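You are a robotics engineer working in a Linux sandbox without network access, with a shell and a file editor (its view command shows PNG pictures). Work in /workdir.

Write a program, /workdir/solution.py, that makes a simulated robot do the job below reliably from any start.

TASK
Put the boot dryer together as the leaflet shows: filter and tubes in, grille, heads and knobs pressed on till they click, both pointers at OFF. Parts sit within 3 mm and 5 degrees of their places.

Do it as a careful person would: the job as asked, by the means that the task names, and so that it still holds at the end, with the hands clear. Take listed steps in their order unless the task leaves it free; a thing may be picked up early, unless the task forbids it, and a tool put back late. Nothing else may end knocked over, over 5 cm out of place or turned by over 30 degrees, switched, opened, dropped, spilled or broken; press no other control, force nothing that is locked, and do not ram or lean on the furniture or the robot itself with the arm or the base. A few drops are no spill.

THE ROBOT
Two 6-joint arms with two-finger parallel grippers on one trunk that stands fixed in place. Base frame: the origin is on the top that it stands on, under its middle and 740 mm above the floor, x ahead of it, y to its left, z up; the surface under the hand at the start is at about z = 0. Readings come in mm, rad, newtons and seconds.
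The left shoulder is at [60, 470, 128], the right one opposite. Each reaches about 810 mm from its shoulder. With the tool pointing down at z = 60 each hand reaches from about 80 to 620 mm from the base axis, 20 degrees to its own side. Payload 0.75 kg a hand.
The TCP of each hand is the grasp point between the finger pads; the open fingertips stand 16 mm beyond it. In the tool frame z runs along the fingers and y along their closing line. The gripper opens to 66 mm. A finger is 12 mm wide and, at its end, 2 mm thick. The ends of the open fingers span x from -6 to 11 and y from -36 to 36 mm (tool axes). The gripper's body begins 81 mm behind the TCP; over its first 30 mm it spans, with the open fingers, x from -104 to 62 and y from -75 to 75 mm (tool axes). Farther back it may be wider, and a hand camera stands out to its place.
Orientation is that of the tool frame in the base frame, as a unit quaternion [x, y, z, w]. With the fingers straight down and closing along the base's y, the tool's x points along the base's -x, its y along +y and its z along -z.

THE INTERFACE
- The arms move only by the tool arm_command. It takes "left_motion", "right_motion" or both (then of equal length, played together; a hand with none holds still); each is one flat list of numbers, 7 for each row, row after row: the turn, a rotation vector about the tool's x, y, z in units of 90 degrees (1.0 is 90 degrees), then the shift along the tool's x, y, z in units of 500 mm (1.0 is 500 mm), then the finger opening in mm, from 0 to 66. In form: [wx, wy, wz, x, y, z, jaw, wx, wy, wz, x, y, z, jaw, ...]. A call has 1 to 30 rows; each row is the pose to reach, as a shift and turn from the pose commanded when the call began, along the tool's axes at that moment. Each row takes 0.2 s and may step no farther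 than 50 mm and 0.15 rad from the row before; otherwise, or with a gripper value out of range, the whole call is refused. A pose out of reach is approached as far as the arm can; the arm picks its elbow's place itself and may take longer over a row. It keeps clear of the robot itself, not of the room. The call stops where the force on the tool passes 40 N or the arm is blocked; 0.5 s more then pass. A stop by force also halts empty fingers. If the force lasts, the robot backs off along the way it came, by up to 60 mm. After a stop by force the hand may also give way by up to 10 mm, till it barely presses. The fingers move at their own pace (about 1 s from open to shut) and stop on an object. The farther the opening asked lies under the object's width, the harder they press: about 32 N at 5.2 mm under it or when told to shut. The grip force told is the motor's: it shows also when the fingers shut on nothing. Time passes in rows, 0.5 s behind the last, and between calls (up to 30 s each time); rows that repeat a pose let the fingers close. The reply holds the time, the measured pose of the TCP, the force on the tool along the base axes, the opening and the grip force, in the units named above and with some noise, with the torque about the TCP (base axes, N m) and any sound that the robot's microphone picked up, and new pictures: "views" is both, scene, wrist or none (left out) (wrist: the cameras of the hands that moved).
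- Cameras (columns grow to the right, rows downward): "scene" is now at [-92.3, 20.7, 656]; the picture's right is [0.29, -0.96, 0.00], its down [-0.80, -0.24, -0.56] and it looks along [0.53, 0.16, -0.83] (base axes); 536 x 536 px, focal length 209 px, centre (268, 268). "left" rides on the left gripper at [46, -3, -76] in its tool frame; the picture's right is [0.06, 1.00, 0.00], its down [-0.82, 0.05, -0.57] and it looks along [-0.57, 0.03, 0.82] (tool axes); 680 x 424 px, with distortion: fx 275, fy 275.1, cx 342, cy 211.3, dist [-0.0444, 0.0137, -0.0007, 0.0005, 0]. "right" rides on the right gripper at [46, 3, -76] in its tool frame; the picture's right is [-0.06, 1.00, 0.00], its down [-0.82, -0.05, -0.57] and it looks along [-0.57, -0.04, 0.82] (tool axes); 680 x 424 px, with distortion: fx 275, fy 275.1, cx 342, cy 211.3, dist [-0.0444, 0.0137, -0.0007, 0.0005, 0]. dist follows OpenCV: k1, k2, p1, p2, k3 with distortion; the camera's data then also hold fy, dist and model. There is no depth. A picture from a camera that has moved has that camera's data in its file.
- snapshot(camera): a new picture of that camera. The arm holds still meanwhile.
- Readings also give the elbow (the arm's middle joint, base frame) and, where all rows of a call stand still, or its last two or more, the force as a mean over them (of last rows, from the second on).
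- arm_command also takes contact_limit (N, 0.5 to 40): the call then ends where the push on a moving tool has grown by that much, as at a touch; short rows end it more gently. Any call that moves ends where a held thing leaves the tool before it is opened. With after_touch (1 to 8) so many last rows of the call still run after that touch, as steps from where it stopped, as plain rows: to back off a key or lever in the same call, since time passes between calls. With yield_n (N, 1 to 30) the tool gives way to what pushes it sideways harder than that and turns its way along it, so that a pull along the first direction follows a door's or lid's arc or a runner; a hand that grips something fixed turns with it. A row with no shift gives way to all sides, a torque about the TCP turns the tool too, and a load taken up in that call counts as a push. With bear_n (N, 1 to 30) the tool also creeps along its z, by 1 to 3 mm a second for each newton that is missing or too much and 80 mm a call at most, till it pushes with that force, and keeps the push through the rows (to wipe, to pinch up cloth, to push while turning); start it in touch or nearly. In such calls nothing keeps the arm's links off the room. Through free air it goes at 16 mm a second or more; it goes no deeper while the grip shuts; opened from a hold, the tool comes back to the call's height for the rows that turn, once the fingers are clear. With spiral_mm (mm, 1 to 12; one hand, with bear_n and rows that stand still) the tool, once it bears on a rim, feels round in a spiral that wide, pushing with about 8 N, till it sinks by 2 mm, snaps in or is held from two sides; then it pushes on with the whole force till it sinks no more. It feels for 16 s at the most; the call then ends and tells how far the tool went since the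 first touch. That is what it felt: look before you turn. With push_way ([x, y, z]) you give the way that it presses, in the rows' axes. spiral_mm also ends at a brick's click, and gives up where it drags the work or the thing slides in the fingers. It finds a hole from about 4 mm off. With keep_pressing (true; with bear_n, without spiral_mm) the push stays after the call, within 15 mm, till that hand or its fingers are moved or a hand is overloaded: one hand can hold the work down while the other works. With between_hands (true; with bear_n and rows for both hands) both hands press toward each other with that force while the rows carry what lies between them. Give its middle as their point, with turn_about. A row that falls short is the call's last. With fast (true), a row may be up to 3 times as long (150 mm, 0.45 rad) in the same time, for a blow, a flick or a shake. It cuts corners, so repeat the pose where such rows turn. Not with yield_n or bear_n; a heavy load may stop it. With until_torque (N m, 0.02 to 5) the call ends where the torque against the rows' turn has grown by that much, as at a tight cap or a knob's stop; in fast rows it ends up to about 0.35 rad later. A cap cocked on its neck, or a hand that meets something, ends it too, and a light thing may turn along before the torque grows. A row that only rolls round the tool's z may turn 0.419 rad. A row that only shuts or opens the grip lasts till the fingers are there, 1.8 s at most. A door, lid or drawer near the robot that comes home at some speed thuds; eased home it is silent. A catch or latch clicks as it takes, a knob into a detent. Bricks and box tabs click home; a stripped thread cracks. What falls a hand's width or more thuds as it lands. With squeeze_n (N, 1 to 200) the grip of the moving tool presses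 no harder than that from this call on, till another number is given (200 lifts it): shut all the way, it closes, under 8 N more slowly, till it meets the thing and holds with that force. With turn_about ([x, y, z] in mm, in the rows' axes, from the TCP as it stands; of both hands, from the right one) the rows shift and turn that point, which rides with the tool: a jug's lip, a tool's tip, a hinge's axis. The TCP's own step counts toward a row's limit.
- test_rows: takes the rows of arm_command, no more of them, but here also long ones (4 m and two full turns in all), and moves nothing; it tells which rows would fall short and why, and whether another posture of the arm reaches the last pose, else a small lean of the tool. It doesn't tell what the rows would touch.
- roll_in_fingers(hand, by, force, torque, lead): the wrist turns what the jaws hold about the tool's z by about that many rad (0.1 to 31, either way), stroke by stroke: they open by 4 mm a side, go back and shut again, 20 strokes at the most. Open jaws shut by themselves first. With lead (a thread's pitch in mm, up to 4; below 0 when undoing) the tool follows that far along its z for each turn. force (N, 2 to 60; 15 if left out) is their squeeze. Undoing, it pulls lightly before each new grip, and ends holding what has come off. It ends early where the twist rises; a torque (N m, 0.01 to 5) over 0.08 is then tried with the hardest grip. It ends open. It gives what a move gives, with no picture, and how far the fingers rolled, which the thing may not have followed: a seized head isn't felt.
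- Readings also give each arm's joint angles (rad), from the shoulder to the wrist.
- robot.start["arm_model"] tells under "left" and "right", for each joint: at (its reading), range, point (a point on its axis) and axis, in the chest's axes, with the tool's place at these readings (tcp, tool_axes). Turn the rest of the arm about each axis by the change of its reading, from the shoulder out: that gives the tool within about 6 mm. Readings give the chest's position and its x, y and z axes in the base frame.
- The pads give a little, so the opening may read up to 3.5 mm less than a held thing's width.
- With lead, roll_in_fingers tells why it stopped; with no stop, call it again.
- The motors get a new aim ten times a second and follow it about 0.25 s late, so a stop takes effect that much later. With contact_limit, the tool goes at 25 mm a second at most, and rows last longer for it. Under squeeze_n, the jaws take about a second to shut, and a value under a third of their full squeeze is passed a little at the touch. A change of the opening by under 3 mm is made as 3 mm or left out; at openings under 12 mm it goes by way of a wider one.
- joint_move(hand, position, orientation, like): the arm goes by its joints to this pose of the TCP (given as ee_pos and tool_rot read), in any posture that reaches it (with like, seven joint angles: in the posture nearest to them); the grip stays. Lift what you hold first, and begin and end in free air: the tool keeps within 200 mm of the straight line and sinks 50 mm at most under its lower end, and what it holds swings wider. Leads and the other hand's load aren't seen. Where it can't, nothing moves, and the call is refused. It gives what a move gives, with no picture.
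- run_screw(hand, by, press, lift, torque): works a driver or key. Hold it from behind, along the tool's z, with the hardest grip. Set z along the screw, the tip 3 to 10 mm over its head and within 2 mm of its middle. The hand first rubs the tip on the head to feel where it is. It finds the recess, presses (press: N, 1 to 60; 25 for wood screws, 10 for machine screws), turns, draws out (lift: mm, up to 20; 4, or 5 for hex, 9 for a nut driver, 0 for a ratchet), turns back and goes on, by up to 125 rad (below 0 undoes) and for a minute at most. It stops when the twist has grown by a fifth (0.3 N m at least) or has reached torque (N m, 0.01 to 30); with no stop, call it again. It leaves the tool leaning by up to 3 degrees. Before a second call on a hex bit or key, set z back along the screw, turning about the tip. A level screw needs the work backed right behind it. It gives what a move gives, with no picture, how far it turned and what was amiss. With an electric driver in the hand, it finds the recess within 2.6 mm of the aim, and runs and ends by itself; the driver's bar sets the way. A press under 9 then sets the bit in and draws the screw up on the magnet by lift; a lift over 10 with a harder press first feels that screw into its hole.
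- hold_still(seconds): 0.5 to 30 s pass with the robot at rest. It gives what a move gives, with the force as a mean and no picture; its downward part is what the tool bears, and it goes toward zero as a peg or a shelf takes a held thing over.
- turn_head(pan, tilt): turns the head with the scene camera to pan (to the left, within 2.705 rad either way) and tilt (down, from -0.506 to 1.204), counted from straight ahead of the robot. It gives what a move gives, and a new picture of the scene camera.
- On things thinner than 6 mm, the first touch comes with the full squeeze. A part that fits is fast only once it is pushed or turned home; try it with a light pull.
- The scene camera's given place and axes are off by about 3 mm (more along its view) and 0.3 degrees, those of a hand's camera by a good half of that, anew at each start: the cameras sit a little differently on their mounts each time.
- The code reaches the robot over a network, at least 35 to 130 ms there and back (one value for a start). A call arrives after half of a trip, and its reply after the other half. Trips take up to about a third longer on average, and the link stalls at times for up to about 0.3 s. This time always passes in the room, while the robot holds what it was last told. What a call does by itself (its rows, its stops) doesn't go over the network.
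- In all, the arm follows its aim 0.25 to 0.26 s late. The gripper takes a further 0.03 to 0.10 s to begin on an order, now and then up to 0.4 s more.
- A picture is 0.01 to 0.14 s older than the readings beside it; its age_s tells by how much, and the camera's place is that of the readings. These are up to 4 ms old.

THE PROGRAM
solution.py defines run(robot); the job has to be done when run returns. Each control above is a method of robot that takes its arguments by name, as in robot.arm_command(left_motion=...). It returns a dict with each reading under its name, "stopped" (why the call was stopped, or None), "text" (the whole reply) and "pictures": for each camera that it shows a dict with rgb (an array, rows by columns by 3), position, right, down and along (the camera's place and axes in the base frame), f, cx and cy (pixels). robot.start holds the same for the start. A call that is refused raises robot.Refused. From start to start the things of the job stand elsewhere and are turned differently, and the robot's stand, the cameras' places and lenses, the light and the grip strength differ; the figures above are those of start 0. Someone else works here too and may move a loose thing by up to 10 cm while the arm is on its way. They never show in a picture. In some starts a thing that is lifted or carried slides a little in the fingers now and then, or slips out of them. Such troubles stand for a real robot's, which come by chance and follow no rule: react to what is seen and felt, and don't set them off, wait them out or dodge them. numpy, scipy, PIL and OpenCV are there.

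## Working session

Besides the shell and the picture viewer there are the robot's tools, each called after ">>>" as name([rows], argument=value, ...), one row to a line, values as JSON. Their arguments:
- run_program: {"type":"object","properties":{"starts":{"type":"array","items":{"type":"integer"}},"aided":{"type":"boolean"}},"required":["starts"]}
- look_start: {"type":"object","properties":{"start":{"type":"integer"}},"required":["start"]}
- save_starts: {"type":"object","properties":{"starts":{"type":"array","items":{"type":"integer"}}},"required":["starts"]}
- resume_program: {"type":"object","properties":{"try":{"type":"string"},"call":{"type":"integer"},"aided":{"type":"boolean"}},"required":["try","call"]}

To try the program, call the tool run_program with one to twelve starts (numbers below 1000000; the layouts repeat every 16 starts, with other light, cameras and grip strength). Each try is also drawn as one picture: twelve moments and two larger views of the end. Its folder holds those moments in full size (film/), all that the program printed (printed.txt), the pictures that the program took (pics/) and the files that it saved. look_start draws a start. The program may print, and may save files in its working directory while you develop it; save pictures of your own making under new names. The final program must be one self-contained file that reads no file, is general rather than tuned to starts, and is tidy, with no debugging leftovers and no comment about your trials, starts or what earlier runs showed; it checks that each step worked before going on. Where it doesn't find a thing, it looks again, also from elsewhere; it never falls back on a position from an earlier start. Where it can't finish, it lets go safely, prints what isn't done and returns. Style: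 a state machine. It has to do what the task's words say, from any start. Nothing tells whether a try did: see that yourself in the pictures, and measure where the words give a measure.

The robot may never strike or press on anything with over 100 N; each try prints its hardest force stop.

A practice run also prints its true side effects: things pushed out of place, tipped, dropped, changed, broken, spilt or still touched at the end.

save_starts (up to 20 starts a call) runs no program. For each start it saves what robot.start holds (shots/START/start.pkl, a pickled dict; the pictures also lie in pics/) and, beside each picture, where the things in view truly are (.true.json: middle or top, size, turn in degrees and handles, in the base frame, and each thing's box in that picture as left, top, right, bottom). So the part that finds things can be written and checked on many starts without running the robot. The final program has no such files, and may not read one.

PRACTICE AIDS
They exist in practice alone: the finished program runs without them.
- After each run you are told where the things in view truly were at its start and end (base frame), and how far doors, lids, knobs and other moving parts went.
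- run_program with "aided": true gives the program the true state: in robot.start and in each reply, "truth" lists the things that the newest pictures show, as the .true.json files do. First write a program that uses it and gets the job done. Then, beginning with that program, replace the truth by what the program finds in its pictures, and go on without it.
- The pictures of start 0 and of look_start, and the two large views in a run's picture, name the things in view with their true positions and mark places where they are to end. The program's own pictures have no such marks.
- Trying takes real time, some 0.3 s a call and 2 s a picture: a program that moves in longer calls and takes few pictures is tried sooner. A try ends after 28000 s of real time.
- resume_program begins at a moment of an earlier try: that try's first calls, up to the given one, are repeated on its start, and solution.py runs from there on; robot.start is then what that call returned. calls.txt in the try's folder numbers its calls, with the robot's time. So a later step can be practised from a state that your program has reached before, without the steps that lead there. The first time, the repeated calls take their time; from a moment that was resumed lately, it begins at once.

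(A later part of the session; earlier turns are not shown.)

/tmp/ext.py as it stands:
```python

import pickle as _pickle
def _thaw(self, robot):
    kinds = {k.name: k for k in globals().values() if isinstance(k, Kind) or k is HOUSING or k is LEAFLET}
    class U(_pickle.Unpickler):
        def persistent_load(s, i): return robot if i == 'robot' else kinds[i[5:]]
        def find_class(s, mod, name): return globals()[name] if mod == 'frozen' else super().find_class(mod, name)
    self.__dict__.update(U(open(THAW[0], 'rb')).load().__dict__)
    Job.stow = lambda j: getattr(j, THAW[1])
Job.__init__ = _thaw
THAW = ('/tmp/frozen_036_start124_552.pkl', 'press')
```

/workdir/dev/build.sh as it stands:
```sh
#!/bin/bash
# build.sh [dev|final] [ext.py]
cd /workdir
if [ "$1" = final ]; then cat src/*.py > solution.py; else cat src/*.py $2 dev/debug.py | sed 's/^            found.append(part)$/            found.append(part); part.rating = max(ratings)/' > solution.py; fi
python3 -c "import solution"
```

View /workdir/runs/056_start472/film.png

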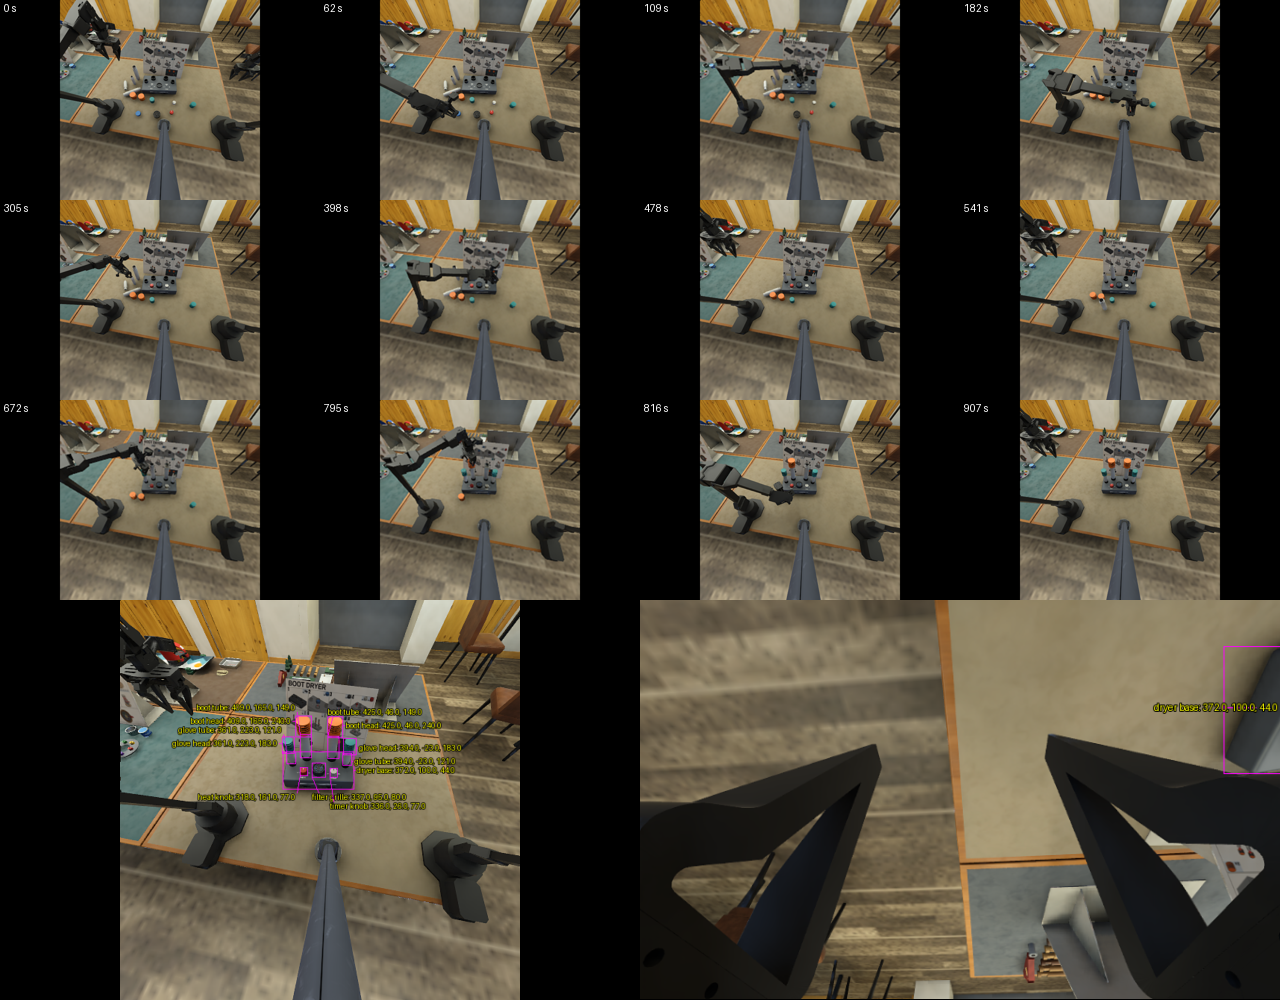

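```bash
cd /workdir
cat src/a_geometry.py src/e_arm.py
```

```text
"""Puts the boot dryer together in the leaflet's order, guided by the head camera and the two hand cameras.

Lengths are in mm and angles in rad. A pose is a 4x4 matrix; a twist is a shift followed by a rotation vector.
"""
import contextlib
import copy
import itertools
import math
import re
from dataclasses import dataclass

import cv2
import numpy as np
from scipy.spatial.transform import Rotation

DEG = math.pi / 180
UP = np.array([0.0, 0.0, 1.0])


# ---------------------------------------------------------------- poses

def make_pose(rotation=None, position=None):
    pose = np.eye(4)
    if rotation is not None:
        pose[:3, :3] = rotation
    if position is not None:
        pose[:3, 3] = position
    return pose


def shift(x=0.0, y=0.0, z=0.0):
    return make_pose(position=(x, y, z))


def spin(axis, angle):
    """Poses that turn about the axis 0, 1 or 2; the angle may be an array."""
    angle = np.asarray(angle, float)
    pose = np.broadcast_to(np.eye(4), angle.shape + (4, 4)).copy()
    i, j = (axis + 1) % 3, (axis + 2) % 3
    pose[..., i, i] = pose[..., j, j] = np.cos(angle)
    pose[..., j, i] = np.sin(angle)
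    pose[..., i, j] = -np.sin(angle)
    return pose


inverse = np.linalg.inv


def from_twist(twist):
    return make_pose(cv2.Rodrigues(np.array(twist[3:], float))[0], twist[:3])


def to_twist(pose):
    return np.r_[pose[:3, 3], Rotation.from_matrix(pose[:3, :3]).as_rotvec()]


def apply(pose, points):
    return np.asarray(points) @ pose[:3, :3].T + pose[:3, 3]


def moved(pose, offset):
    result = pose.copy()
    result[..., :3, 3] += offset
    return result


def unit(vectors):
    return vectors / np.maximum(np.linalg.norm(vectors, axis=-1, keepdims=True), 1e-9)


def wrap(angle):
    return (angle + math.pi) % (2 * math.pi) - math.pi


def heading(pose):
    return math.atan2(pose[1, 0], pose[0, 0])


def lean(pose):
    return math.acos(min(1.0, max(-1.0, pose[2, 2])))


def grid(*axes):
    return np.stack(np.meshgrid(*axes, indexing="ij"), -1).reshape(-1, len(axes)).astype(float)


def spread(*sigmas):
    return np.diag(np.square(sigmas))


def carried_over(covariance, frame):
    """The covariance of a twist, given in a frame, as it reads in the frame's parent."""
    adjoint = np.kron(np.eye(2), frame[:3, :3])
    adjoint[:3, 3:] = np.cross(frame[:3, 3], frame[:3, :3].T).T
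    return adjoint @ covariance @ adjoint.T


# ---------------------------------------------------------------- arm kinematics

class Kinematics:
    """One six-joint arm. Every method also takes stacks of joint vectors or poses."""

    LOW = np.array([-2.9, -1.65, 0.48, -2.3, 0.3, -2.85])
    HIGH = np.array([2.9, 1.13, 2.8, 2.3, 2.1, 2.85])

    def __init__(self, model, chest):
        points = np.array(model["point"]) + chest
        self.shoulder = points[1]
        self.sense = float(np.sign(model["axis"][0][2]))
        upper = points[3] - points[1]
        self.upper = np.linalg.norm(upper)
        self.fore = np.linalg.norm(points[5] - points[3])
        self.hand = np.linalg.norm(np.array(model["tcp"]) + chest - points[5])
        waist = self.sense * model["at"][0]
        self.crank = math.atan2(upper @ (math.cos(waist), math.sin(waist), 0), upper[2]) - model["at"][1]

    def frames(self, q):
        """The frames at the elbow, the wrist and the tool."""
        q = np.asarray(q)
        elbow = (shift(*self.shoulder) @ spin(2, self.sense * q[..., 0]) @ spin(1, q[..., 1] + self.crank)
                 @ shift(z=self.upper) @ spin(1, q[..., 2] - self.crank))
        wrist = elbow @ shift(z=self.fore) @ spin(2, self.sense * q[..., 3]) @ spin(1, q[..., 4])
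        return elbow, wrist, wrist @ shift(z=self.hand) @ spin(2, self.sense * q[..., 5])

    def forward(self, q):
        return self.frames(q)[2]

    def solve(self, pose):
        """The joint angles for a tool pose; out of reach, the elbow comes out straight."""
        reach = pose[..., :3, 3] - self.hand * pose[..., :3, 2] - self.shoulder
        cosine = ((reach ** 2).sum(-1) - self.upper ** 2 - self.fore ** 2) / (2 * self.upper * self.fore)
        bend = np.arccos(np.clip(cosine, -1, 1))
        waist = np.arctan2(reach[..., 1], reach[..., 0])
        pitch = (np.arctan2(np.hypot(reach[..., 0], reach[..., 1]), reach[..., 2])
                 - np.arctan2(self.fore * np.sin(bend), self.upper + self.fore * np.cos(bend)))
        rest = spin(1, -pitch - bend) @ spin(2, -waist) @ pose
        return np.stack([self.sense * waist, pitch - self.crank, bend + self.crank,
                         self.sense * np.arctan2(rest[..., 1, 2], rest[..., 0, 2]),
                         np.arccos(np.clip(rest[..., 2, 2], -1, 1)),
                         self.sense * np.arctan2(rest[..., 2, 1], -rest[..., 2, 0])], -1)

    def margin(self, q):
        """How far a posture is from the joints' limits and from having its wrist over the waist, where solve flips."""
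        ahead = self.upper * np.sin(q[..., 1] + self.crank) + self.fore * np.sin(q[..., 1] + q[..., 2])
        return np.minimum(np.minimum(q - self.LOW, self.HIGH - q).min(-1), (ahead - 60) / 150)

    def gravity(self, q):
        """The relative load of the arm's weight on the shoulder, the elbow and the first two wrist joints."""
        elbow, wrist, tool = self.frames(q)
        hand = np.cross(tool[:3, 2], -UP)
        at_elbow = np.cross(wrist[:3, 3] - elbow[:3, 3], -UP) @ elbow[:3, 1] / self.fore
        at_shoulder = np.hypot(*(wrist[:2, 3] - self.shoulder[:2])) / 400
        return np.array([at_shoulder, at_elbow, self.sense * hand @ elbow[:3, 2], hand @ wrist[:3, 1]])


# ---------------------------------------------------------------- where the hands truly are

class Calibration:
    """A Kalman filter over the errors of both arms and the poses of the dryer and of the part being watched.

    An arm's errors are its joint offsets, its sag, a shift of its base, its camera's mount, and a rest that
    fades as the hand travels.
    """
    REST = np.array([0.6] * 3 + [0.25 * DEG] * 3)
    ARM = np.r_[0.012, 0.012, 0.02, 0.05, 0.05, 0.05, 0.005, 0.012, 0.012, 0.012, 5, 5, 3, 1.2, 1.2, 1.5,
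                0.004, 0.004, 0.004, REST]
    SLOTS = {"left": slice(0, 25), "right": slice(25, 50), "dryer": slice(50, 56), "part": slice(56, 62)}

    def __init__(self):
        self.state = np.zeros(62)
        self.covariance = spread(*self.ARM, *self.ARM, *np.ones(12))
        self.watched = {}

    def true_pose(self, arm, q, errors=None):
        errors = self.state[self.SLOTS[arm.side]] if errors is None else errors
        tool = arm.kinematics.forward(q + self.joint_errors(arm, q, errors))
        return moved(tool, errors[10:13]) @ from_twist(errors[13:19] + errors[19:])

    @staticmethod
    def joint_errors(arm, q, errors):
        return errors[:6] + np.r_[0, errors[6:10] * arm.kinematics.gravity(q), 0]

    def readings_for(self, arm, pose):
        errors = self.state[self.SLOTS[arm.side]]
        true = q = arm.kinematics.solve(moved(pose @ inverse(from_twist(errors[13:19] + errors[19:])), -errors[10:13]))
        for _ in range(2):
            q = true - self.joint_errors(arm, q, errors)
        return q

    def travelled(self, arm, distance):
        rest = np.arange(62)[self.SLOTS[arm.side]][19:]
        kept = math.exp(-distance / 300)
        self.state[rest] *= kept
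        self.covariance[rest] *= kept
        self.covariance[:, rest] *= kept
        self.covariance[rest, rest] += (1 - kept ** 2) * self.REST ** 2

    def forget(self, arm):
        self.reset(arm.side, spread(*self.ARM))

    def watch(self, slot, thing, covariance):
        """Starts afresh on a thing whose pose is known that well."""
        self.watched[slot] = thing
        self.reset(slot, covariance)

    def reset(self, slot, covariance):
        span = self.SLOTS[slot]
        self.state[span] = 0
        self.covariance[span] = 0
        self.covariance[:, span] = 0
        self.covariance[span, span] = covariance

    def loosen(self, slot, covariance):
        self.covariance[self.SLOTS[slot], self.SLOTS[slot]] += covariance

    def expectation(self, arm, slot):
        """How the errors show as a twist of the watched thing, seen from the hand, and how large that may be."""
        span, pose = self.SLOTS[arm.side], self.watched[slot].pose
        errors = self.state[span]
        back = inverse(pose) @ self.true_pose(arm, arm.q)
        jacobian = np.zeros((6, 62))
        jacobian[:, self.SLOTS[slot]] = np.eye(6)
        jacobian[:, span] = np.array([to_twist(back @ inverse(self.true_pose(arm, arm.q, errors + nudge)) @ pose)
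                                      for nudge in np.eye(25) * 1e-4]).T / 1e-4
        return jacobian, jacobian @ self.covariance @ jacobian.T

    def update(self, jacobian, expected, fit):
        gain = self.covariance @ jacobian.T @ inverse(expected)
        self.state += gain @ fit.twist
        self.covariance -= gain @ (expected - fit.covariance) @ gain.T
        self.covariance = (self.covariance + self.covariance.T) / 2
        for slot, thing in self.watched.items():
            thing.pose = thing.pose @ from_twist(self.state[self.SLOTS[slot]])
            self.state[self.SLOTS[slot]] = 0


# ---------------------------------------------------------------- moving an arm

OPEN = 66.0
PAD = 8.0


class Hindered(Exception):
    """The work can't go on as planned."""


class Slipped(Hindered):
    """The held part has left the fingers."""


class Arm:
    """One arm. Its soft joints trail the command by their sag and by their friction, which both are allowed for."""
    SAG = np.array([0, 0.008, 0, 0, 0.004, 0])
    FRICTION = np.array([0.0025, 0.008, 0.005, 0.001, 0.002, 0.002])
    STIFFNESS = np.array([270, 270, 270, 90, 90, 90]) * 1000.0

    def __init__(self, robot, side, calibration):
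        self.robot, self.side, self.calibration = robot, side, calibration
        start = robot.start
        self.kinematics = Kinematics(start["arm_model"][side], np.round(start["chest position"]))
        self.q = None
        self.read(start)
        self.command = self.reading.copy()
        self.drag = np.zeros(6)
        self.jaw = min(self.gap, OPEN)
        self.clicked = self.calibrated = False
        self.rest = self.kinematics.solve(shift(300, self.kinematics.shoulder[1] * 1.1, 350) @ spin(1, math.pi))
        self.view = View(start["pictures"][side])
        self.mount = inverse(self.reading) @ self.view.pose

    def read(self, reply):
        side, before = self.side, self.q
        self.reading = make_pose(Rotation.from_quat(reply[side + "_tool_rot"]).as_matrix(), reply[side + "_ee_pos"])
        self.q = self.kinematics.solve(self.reading)
        self.gap = reply[side + "_finger_gap"]
        self.force = np.array(reply[side + "_contact_force"])
        if before is not None:
            self.calibration.travelled(self, 1 + np.abs(self.q - before) @ (300, 300, 300, 100, 100, 50))

    @property
    def pose(self):
        return self.calibration.true_pose(self, self.q)

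    @property
    def parked(self):
        return np.abs(self.q - self.rest).max() < 0.2

    def margin(self, q):
        """How far true joint angles are from the limits that the plans keep to."""
        return self.kinematics.margin(q - self.calibration.state[Calibration.SLOTS[self.side]][:6])

    def play(self, poses, **options):
        """Commands the poses, one for each row, in the readings' own frame."""
        for first in range(0, len(poses), 30):
            batch, rows = poses[first:first + 30], []
            trail = self.kinematics.solve(self.command) - self.q - self.drag
            for pose in batch:
                twist = to_twist(inverse(self.command) @ pose)
                rows += [*(twist[3:] / (math.pi / 2)), *(twist[:3] / 500), self.jaw]
            reply = self.robot.arm_command(**{self.side + "_motion": [float(value) for value in rows]}, **options)
            self.read(reply)
            for sound in re.findall(r"\b(snap|pop)\b", "".join(re.findall("heard:.*", reply["text"]))):
                self.clicked = sound == "snap"
            for change in np.diff(self.kinematics.solve(np.array([self.command, *batch])), axis=0):
                self.drag = np.clip(self.drag + change, -self.FRICTION, self.FRICTION)
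            self.command = batch[-1]
            if "now the measured one" in reply["text"]:
                self.command = self.reading.copy()
            elif "out of reach" in reply["text"]:
                self.command = self.kinematics.forward(self.q + trail + self.drag)
            if reply["stopped"] and "left the tool" in reply["stopped"]:
                raise Slipped("the part slipped out of the fingers")
            if reply["stopped"]:
                raise Hindered(f"the {self.side} arm was stopped: {reply['stopped']}")

    def check_arrival(self, command):
        """A stretched arm may hang well below its command in free air, so that counts for less."""
        x, y, z = (self.kinematics.forward(self.q - self.SAG + self.drag) - command)[:3, 3]
        if math.hypot(x, y, max(z, -0.55 * z)) > 19:
            raise Hindered(f"the {self.side} arm is held up")

    def glide(self, goal, step=20.0, rest=1):
        """Takes the command along a straight line."""
        twist = to_twist(inverse(self.command) @ goal)
        count = max(1, math.ceil(max(np.linalg.norm(twist[:3]) / step, np.linalg.norm(twist[3:]) / 0.1)))
        self.play([self.command @ from_twist(twist * (row + 1) / count) for row in range(count)] + [goal] * rest)

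    def travel(self, route):
        """Runs through joint readings on straight lines in joint space, easing in and out at each."""
        poses, start = [], self.kinematics.solve(self.command)
        for goal in route:
            goal, count = goal - self.SAG + self.FRICTION * np.sign(goal - start), 1
            while True:
                share = np.linspace(0, 1, count + 1)
                share -= 0.6 * np.sin(2 * math.pi * share) / (2 * math.pi)
                leg = self.kinematics.forward(start + share[:, None] * (goal - start))
                steps = inverse(leg[:-1]) @ leg[1:]
                if (np.linalg.norm(steps[:, :3, 3], axis=1).max() < 32 and np.abs(goal - start).max() / count < 0.12
                        and Rotation.from_matrix(steps[:, :3, :3]).magnitude().max() < 0.13):
                    break
                count += 1
            poses += [*leg[1:], leg[-1]]
            start = goal
        self.play(poses)
        self.check_arrival(poses[-1])

    def trail_toward(self, pose):
        """How far the joints will trail their command on the way to a true pose."""
        way = self.calibration.readings_for(self, pose) - self.q
        turnover = (self.FRICTION * np.sign(way) - self.drag) * np.minimum(np.abs(way) / 0.005, 1)
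        return self.kinematics.solve(self.command) - self.q + turnover

    def reaches(self, pose):
        """Whether the hand can go to a true pose in a straight line."""
        goal = self.calibration.readings_for(self, pose)
        return (lean(inverse(self.pose) @ pose) < 0.5 and np.abs(goal - self.q).max() < 1.2
                and self.kinematics.margin(goal) > -0.25)

    def move(self, pose, step=20.0):
        """Moves a short way through free air to a true pose."""
        if not self.reaches(pose):
            raise Hindered(f"the {self.side} hand can't get there in a straight line")
        command = self.kinematics.forward(self.calibration.readings_for(self, pose) + self.trail_toward(pose))
        self.glide(command, step)
        self.check_arrival(command)

    def settle(self, pose, point, across, tries=5):
        """Moves to a true pose and corrects till a point of the tool's frame is that near its place, sideways."""
        for _ in range(tries):
            self.move(pose)
            miss = apply(self.pose, point) - apply(pose, point)
            if np.hypot(*miss[:2]) < across and abs(miss[2]) < 1.5:
                break

    def push(self, pose, trail, force):
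        """Aims at a true pose with the trail of free air, and loads the joints so that the pads press straight down."""
        goal = self.calibration.readings_for(self, pose)
        heights = (self.kinematics.forward(goal + 1e-4 * np.eye(7, 6, -1)) @ (0, 0, PAD, 1))[:, 2]
        torque = -force * (heights[1:] - heights[0]) / 1e-4
        self.glide(self.kinematics.forward(goal + trail + torque / self.STIFFNESS), step=6)

    def relax(self):
        """Takes the command back to where the arm is, so that it presses on nothing."""
        self.glide(self.kinematics.forward(self.q - self.SAG), step=8)
        self.drag[:] = 0

    def set_jaw(self, opening):
        self.jaw = opening
        self.play([self.command], squeeze_n=200)

    def ease_grip(self):
        """Lets the fingers press so lightly, till they are next set, that they can slide along what they hold."""
        self.play([self.command] * 2, squeeze_n=2)

    def look(self):
        self.view = view = View(self.robot.snapshot(camera=self.side)["pictures"][self.side])
        self.reading = view.pose @ inverse(self.mount)
        self.q = self.kinematics.solve(self.reading)
        view.pose = self.pose @ self.mount
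        view.cover_fingers(self.mount, self.gap)
        return view
```

```bash
cd /workdir && cat src/f_plan.py
```

```text
# ---------------------------------------------------------------- planning

POST = (np.array([0.0, 0.0, 0.0]), np.array([-160.0, 0.0, 640.0]), 42.0)
POST_FOOT = (0, 0, 50, -10, 12)


def hand_balls(gap):
    """Balls (x, y, z, radius) that cover the hand. The camera guides the fingertips, so they need less room."""
    finger = [(x, gap / 2 + y, z, radius) for y, z, radius, xs in (
        (1, 15, -3, (-5, 10)), (4, 2, -1, (-5, 9)), (8, -14, 5, (-7, 9)), (14, -32, 13, (-8, 10)),
        (22, -55, 21, (-4, 4))) for x in xs]
    body = [(x, y, -96, 15) for x in (-50, -18, 15, 47) for y in (-60, -30, 0, 30, 60)]
    body += [(x, y, z, 16) for x, z in ((-88, -98), (-95, -118)) for y in (-15, 15)]
    body += [(46, 0, -84, 14), (0, -62, -87, 14), (0, 62, -87, 14)]
    wrist = [(0, 0, -135, 48), (-60, 0, -135, 40), (0, 0, -190, 50)]
    return np.array(finger + [(x, -y, z, radius) for x, y, z, radius in finger] + body + wrist, float)


def part_balls(kind, pose):
    angles = np.arange(8) * math.pi / 4
    heights = np.linspace(3, kind.height - 3, 2 + int(kind.height // 35))
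    points = [((kind.radius - 3) * math.cos(a), (kind.radius - 3) * math.sin(a), z) for a in angles for z in heights]
    return np.c_[apply(pose, points), np.full(len(points), 4.0)]


def box_distance(excess):
    return np.linalg.norm(np.maximum(excess, 0), axis=-1) + np.minimum(excess.max(-1), 0)


def cylinder_distance(points, x, y, radius, bottom, top):
    return box_distance(np.stack([np.hypot(points[..., 0] - x, points[..., 1] - y) - radius,
                                  np.abs(points[..., 2] - (bottom + top) / 2) - (top - bottom) / 2], -1))


def rod_distance(points, start, end, radius):
    axis = end - start
    share = np.clip(((points - start) * axis).sum(-1) / (axis ** 2).sum(-1), 0, 1)
    return np.linalg.norm(points - start - share[..., None] * axis, axis=-1) - radius


def thing_distance(points, thing):
    own = apply(inverse(thing.pose), points)
    if thing.kind is LEAFLET:
        return LEAFLET.distance(own)
    if thing.kind is HOUSING:
        box = box_distance(np.abs(own - (HOUSING.LOW + HOUSING.HIGH) / 2) - (HOUSING.HIGH - HOUSING.LOW) / 2)
        return np.min([box] + [cylinder_distance(own, *solid) for solid in HOUSING.solids + HOUSING.SHAFTS], 0)
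    return cylinder_distance(own, 0, 0, thing.kind.radius, 0, thing.kind.height)


def grip_pose(tilt, tips):
    """The tool's pose in a part's frame, leaning toward x, with the fingertips that far above the part's bottom."""
    overhang = (16 - PAD) * math.cos(tilt) + max(11 * math.sin(tilt), -6 * math.sin(tilt))
    return shift(z=tips + overhang) @ spin(1, math.pi - tilt) @ shift(z=-PAD)


def opening_for(kind):
    return min(OPEN, 2 * kind.radius + 12)


@dataclass
class Grasp:
    """An arm and its tool's pose in the frame of the part to be picked up, or a stack of such poses."""
    arm: Arm
    tool: np.ndarray
    cost: float


class Planner:
    """Finds grasps and routes that keep the arms clear of everything known. It works with true joint angles.

    The hands stay above its floor. After setbacks it shuns the tool poses at which a pick has failed, its whim adds
    a random share to the costs, and its daring is how much less room than usual will do to pick a part up.
    """
    ROOM = 5.0
    STANDOFF = 70.0
    TILTS = np.array([10, 20, 0, 30, 37, 44, 50, 57, -12, 65, -25, 75, 90, -40, -55, -70, -90]) * DEG
    BEARINGS = np.arange(30) * 12 * DEG

    def __init__(self, arms, things):
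        self.arms, self.things = arms, things
        self.floor = self.whim = self.daring = 0.0
        self.shunned = []
        self.random = np.random.default_rng(0)

    def clearance(self, arm, q, gap, load=None, between=None, without=(), parked=False):
        """The least room round the arm for each of a stack of joint vectors.

        The load is a set of balls in the tool's frame; the thing named by between may lie between the fingers.
        """
        elbow, wrist, tool = arm.kinematics.frames(q)
        shoulder, elbow, wrist = arm.kinematics.shoulder, elbow[:, None, :3, 3], wrist[:, None, :3, 3]
        balls = hand_balls(gap) if load is None else np.vstack([hand_balls(gap), load])
        hand = np.einsum("nij,kj->nki", tool[:, :3, :3], balls[:, :3]) + tool[:, None, :3, 3]
        shares = np.linspace(0.2, 1, 6)[:, None]
        points = np.concatenate([hand, shoulder + shares * (elbow - shoulder), wrist + shares * (elbow - wrist)], 1)
        radii = np.r_[balls[:, 3], np.full(12, 42.0)]

        room = np.min([points[..., 2], rod_distance(points, *POST), cylinder_distance(points, *POST_FOOT)], 0)
        for thing in self.things:
            if thing not in without:
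                distance = thing_distance(points, thing)
                if thing is between:
                    distance[:, :20] = np.inf
                room = np.minimum(room, distance)
        for other in self.arms:
            if other is not arm:
                joints = other.kinematics.frames(other.rest if parked else other.kinematics.solve(other.pose))
                corners = [other.kinematics.shoulder] + [frame[:3, 3] for frame in joints]
                for start, end, radius in zip(corners, corners[1:], (55, 55, 110)):
                    room = np.minimum(room, rod_distance(points, start, end, radius))
        own = np.min([cylinder_distance(hand, *shoulder[:2], 112, -10, 90), rod_distance(hand, shoulder, elbow, 45),
                      hand[..., 2] - self.floor], 0)
        room[:, :len(balls)] = np.minimum(room[:, :len(balls)], own)
        return (room - radii).min(1)

    def rate(self, arm, tracks, gap, slack=0.0, **options):
        """The cost of each track (a short run of tool poses); infinite where the arm can't follow it freely."""
        q = arm.kinematics.solve(tracks)
        margin = arm.margin(q).min(1)
        good = (margin > -0.015 * slack) & (np.abs(np.diff(q, axis=1)).max((1, 2), initial=0) < 0.9)
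        cost = np.full(len(tracks), np.inf)
        if good.any():
            q, margin = q[good], margin[good]
            room = self.clearance(arm, q.reshape(-1, 6), gap, parked=True, **options).reshape(len(q), -1).min(1)
            strain = 4 * np.maximum(0.3 - margin, 0) + 0.5 * np.abs(q[..., 3]).max(1) + 0.1 * np.abs(q[..., 5]).max(1)
            cost[good] = np.where(room > self.ROOM - slack, 30 / np.clip(room, 1, 25) + strain, np.inf)
        return cost

    def pick_costs(self, arm, part, tools, slack=0.0):
        poses = part.pose @ tools
        tracks = np.stack([poses @ shift(z=-self.STANDOFF), poses @ shift(z=-30), poses, moved(poses, (0, 0, 45))], 1)
        level, cost = np.abs(poses[:, 2, 1]) < 0.12, np.full(len(tools), np.inf)
        cost[level] = self.rate(arm, tracks[level], opening_for(part.kind), self.daring + slack, between=part)
        for failed in self.shunned:
            apart = np.abs(poses - failed)
            cost += 6 * ((apart[:, :3, :3].max((1, 2)) < 0.4) & (apart[:, :3, 3].max(1) < 25))
        return cost

    def place_costs(self, arm, part, goal, tools, slack=0.0):
        poses = moved(goal, part.kind.proud * UP) @ tools
        tracks = np.stack([moved(poses, (0, 0, 65)), moved(poses, (0, 0, 30)), poses, poses @ shift(z=-50)], 1)
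        level, cost = np.abs(poses[:, 2, 1]) < 0.2, np.full(len(tools), np.inf)
        cost[level] = self.rate(arm, tracks[level], opening_for(part.kind), slack, without=(part,))
        return cost

    def holds(self, kind, steepest=90.0, by_foot=False):
        """The ways to hold a kind of part, each from all sides."""
        holds, end = [], kind.flip if by_foot else np.eye(4)
        tilts = self.TILTS[np.abs(self.TILTS) <= steepest * DEG]
        grips = [tips for tips in kind.grips if not by_foot or kind.height - tips > kind.belly[0]]
        for tilt, arm, tips in itertools.product(tilts, self.arms, grips):
            tool = grip_pose(tilt, tips)
            camera = tool @ arm.mount
            foot_unseen = unit(inverse(camera)[:3, 3])[2] < math.cos(37 * DEG)
            seat_hidden = np.hypot(*camera[:2, 3]) < kind.radius + 4
            cost = 1.5 * abs(tilt - 15 * DEG) + 1.5 * (tilt < 0) + 2.5 * foot_unseen + 6 * seat_hidden
            holds.append(Grasp(arm, end @ spin(2, self.BEARINGS) @ tool, cost + self.random.uniform(0, self.whim)))
        return holds

    def misturn(self, part):
        """What it costs for a part to arrive turned by each of the bearings."""
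        return np.abs(wrap(self.BEARINGS)) * 4 + 3 * (self.BEARINGS > 0) if part.aimed else 0 * self.BEARINGS

    def grasp(self, part, goal, holds=None):
        """The best grasp that takes the part to the goal, or None."""
        best = Grasp(None, None, np.inf)
        for hold in self.holds(part.kind, part.kind.steepest) if holds is None else holds:
            cost = hold.cost + (self.pick_costs(hold.arm, part, hold.tool) if hold.cost + 2.4 < best.cost else np.inf)
            if np.min(cost) + 1.2 < best.cost:
                placing = self.place_costs(hold.arm, part, goal, hold.tool)
                cost += [(np.roll(placing, -side) + self.misturn(part)).min() for side in range(len(placing))]
                if cost.min() < best.cost:
                    best = Grasp(hold.arm, hold.tool[cost.argmin()], cost.min())
        return best if best.arm else None

    def arrival(self, arm, part, goal, tool):
        """The turn about its axis with which the held part is best set down at the goal, or None."""
        turns = spin(2, self.BEARINGS)
        cost = self.place_costs(arm, part, goal, turns @ tool, slack=3.0) + self.misturn(part)
        return turns[cost.argmin()] if cost.min() < np.inf else None

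    def rests(self, part):
        """Poses at free spots of the table where the part may be put aside, standing ones first."""
        spots = grid(np.arange(130, 460, 30), np.arange(-330, 340, 30), [20])
        room = np.min([thing_distance(spots, thing) for thing in self.things if thing is not part]
                      + [rod_distance(spots, *POST)]
                      + [cylinder_distance(spots, *arm.kinematics.shoulder[:2], 140, 0, 90) for arm in self.arms], 0)
        worth, chosen = np.minimum(room, 130) - 0.1 * np.linalg.norm(spots - part.pose[:3, 3], axis=1), []
        for index in np.argsort(-worth):
            apart = np.linalg.norm(spots[chosen] - spots[index], axis=1)
            if room[index] > part.kind.radius + 35 and (apart > 85).all():
                chosen.append(index)
        standing = [shift(*spots[index, :2]) for index in chosen[:8]]
        lying = shift(z=part.kind.radius) @ spin(1, math.pi / 2) @ inverse(part.kind.middle)
        return standing + [shift(*spots[index, :2]) @ spin(2, angle) @ lying
                           for index in chosen[:4] if room[index] > part.kind.height / 2 + 30
                           for angle in np.arange(8) * math.pi / 4]

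    def ways_aside(self, part, rests):
        """Those of the rests that the part can be taken to, each with its grasp."""
        holds = [hold for hold in self.holds(part.kind) + self.holds(part.kind, by_foot=True)
                 if self.pick_costs(hold.arm, part, hold.tool).min() < np.inf]
        for rest in rests:
            grasp = self.grasp(part, rest, holds)
            if grasp:
                yield grasp, rest

    def clear_away(self, part, neighbour):
        """A grasp and a rest that take the part well away from its neighbour, or None."""
        rests = [rest for rest in self.rests(part) if thing_distance(rest[:3, 3], neighbour) > 160]
        return next(self.ways_aside(part, rests), None)

    def relay(self, part, goal):
        """A grasp and a rest on the table from which the part can go on to the goal or be stood up; or None."""
        kind, start, plans = part.kind, part.pose, []
        holds = [hold for hold in self.holds(kind, kind.steepest)
                 if self.place_costs(hold.arm, part, goal, hold.tool).min() < np.inf]
        for grasp, rest in self.ways_aside(part, self.rests(part)):
            if plans and lean(rest) > 1:
                break
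            part.pose = rest
            onward = self.grasp(part, goal, holds) or (
                lean(rest) > 1 and not kind.tube and self.grasp(part, shift(*rest[:2, 3]), self.holds(kind)))
            part.pose = start
            if onward:
                plans.append((grasp.cost + onward.cost, grasp, rest))
        return min(plans, key=lambda plan: plan[0])[1:] if plans else None

    def blocked_by(self, part, goal, others):
        """Whether the part could be taken if the others weren't there."""
        everything = list(self.things)
        self.things[:] = [thing for thing in everything if thing not in others]
        free = self.grasp(part, goal) or self.relay(part, goal)
        self.things[:] = everything
        return bool(free)

    def route(self, arm, goal, gap, load=None, without=()):
        """Joint readings that lead to the tool pose with room to spare, or None."""
        start, end = arm.kinematics.solve(arm.pose), arm.kinematics.solve(goal)
        ends = arm.kinematics.forward(np.array([start, end]))[:, :3, 3]
        snug = self.clearance(arm, np.array([start, end]), gap, load, without=without)

        def cost(first, last):
            reach = np.abs(last - first) @ (550, 550, 400, 150, 200, 100)
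            q = np.linspace(first, last, 3 + int(reach / 25))
            margin = arm.margin(q)
            if margin.min() < min(margin[0], margin[-1], 0) - 0.03:
                return np.inf
            away = np.linalg.norm(arm.kinematics.forward(q)[:, None, :3, 3] - ends, axis=-1)
            needed = np.minimum((snug - 4 + 0.25 * np.maximum(away - 15, 0)).min(1), 28)
            return reach + 150 if (self.clearance(arm, q, gap, load, without=without) > needed).all() else np.inf

        if cost(start, end) < np.inf:
            return [arm.calibration.readings_for(arm, goal)]
        exits, entries = [(0.0, start)], [(0.0, end)]
        for attempt in range(9):
            for anchor, found, other in ((start, exits, end), (end, entries, start)):
                for via in self.detours(arm, anchor, other, attempt):
                    found.append((cost(anchor, via), via))
                found[:] = sorted((item for item in found if item[0] < np.inf), key=lambda item: item[0])
            pairs = sorted(((a + b + np.abs(p - r) @ (550, 550, 400, 150, 200, 100), i, j)
                            for i, (a, p) in enumerate(exits) for j, (b, r) in enumerate(entries)))
            tried = pairs[:40] + [pairs[k] for k in np.sort(self.random.choice(len(pairs), min(60, len(pairs)), False))]
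            for _, i, j in tried:
                if cost(exits[i][1], entries[j][1]) < np.inf:
                    vias = [exits[i][1]] * (i > 0) + [entries[j][1]] * (j > 0) + [end]
                    return [arm.calibration.readings_for(arm, arm.kinematics.forward(via)) for via in vias]
        return None

    def detours(self, arm, anchor, other, attempt):
        """Postures above the anchor: straight up at first, then drawn back along the fingers, then scattered."""
        pose = arm.kinematics.forward(anchor)
        if attempt < 2:
            ways = grid((40, 90, 150), (0, 50, 110)) if attempt else grid([0], (40, 80, 130, 190, 260))
            vias = arm.kinematics.solve(np.array([moved(pose @ shift(z=-back), rise * UP) for back, rise in ways]))
        else:
            vias = anchor + self.random.uniform(0, 0.6, (14, 1)) * (other - anchor)
            vias += self.random.normal((0, -0.3, 0, 0, 0, 0), (0.1, 0.2, 0.25, 0.1, 0.2, 0.1), (14, 6)) \
                * (0.5 + 0.2 * attempt)
        return vias[arm.margin(vias) > np.clip(arm.margin(anchor), 0, 0.12)]
```

```bash
cd /workdir && dev/build.sh final && python3 dev/lint.py && cp solution.py /tmp/final_v3.py && wc solution.py && grep -n "open(\|pickle\|import " solution.py
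```

```text
[]
  2263  13155 112028 solution.py
5:import contextlib
6:import copy
7:import itertools
8:import math
9:import re
10:from dataclasses import dataclass
12:import cv2
13:import numpy as np
14:from scipy.spatial.transform import Rotation
```

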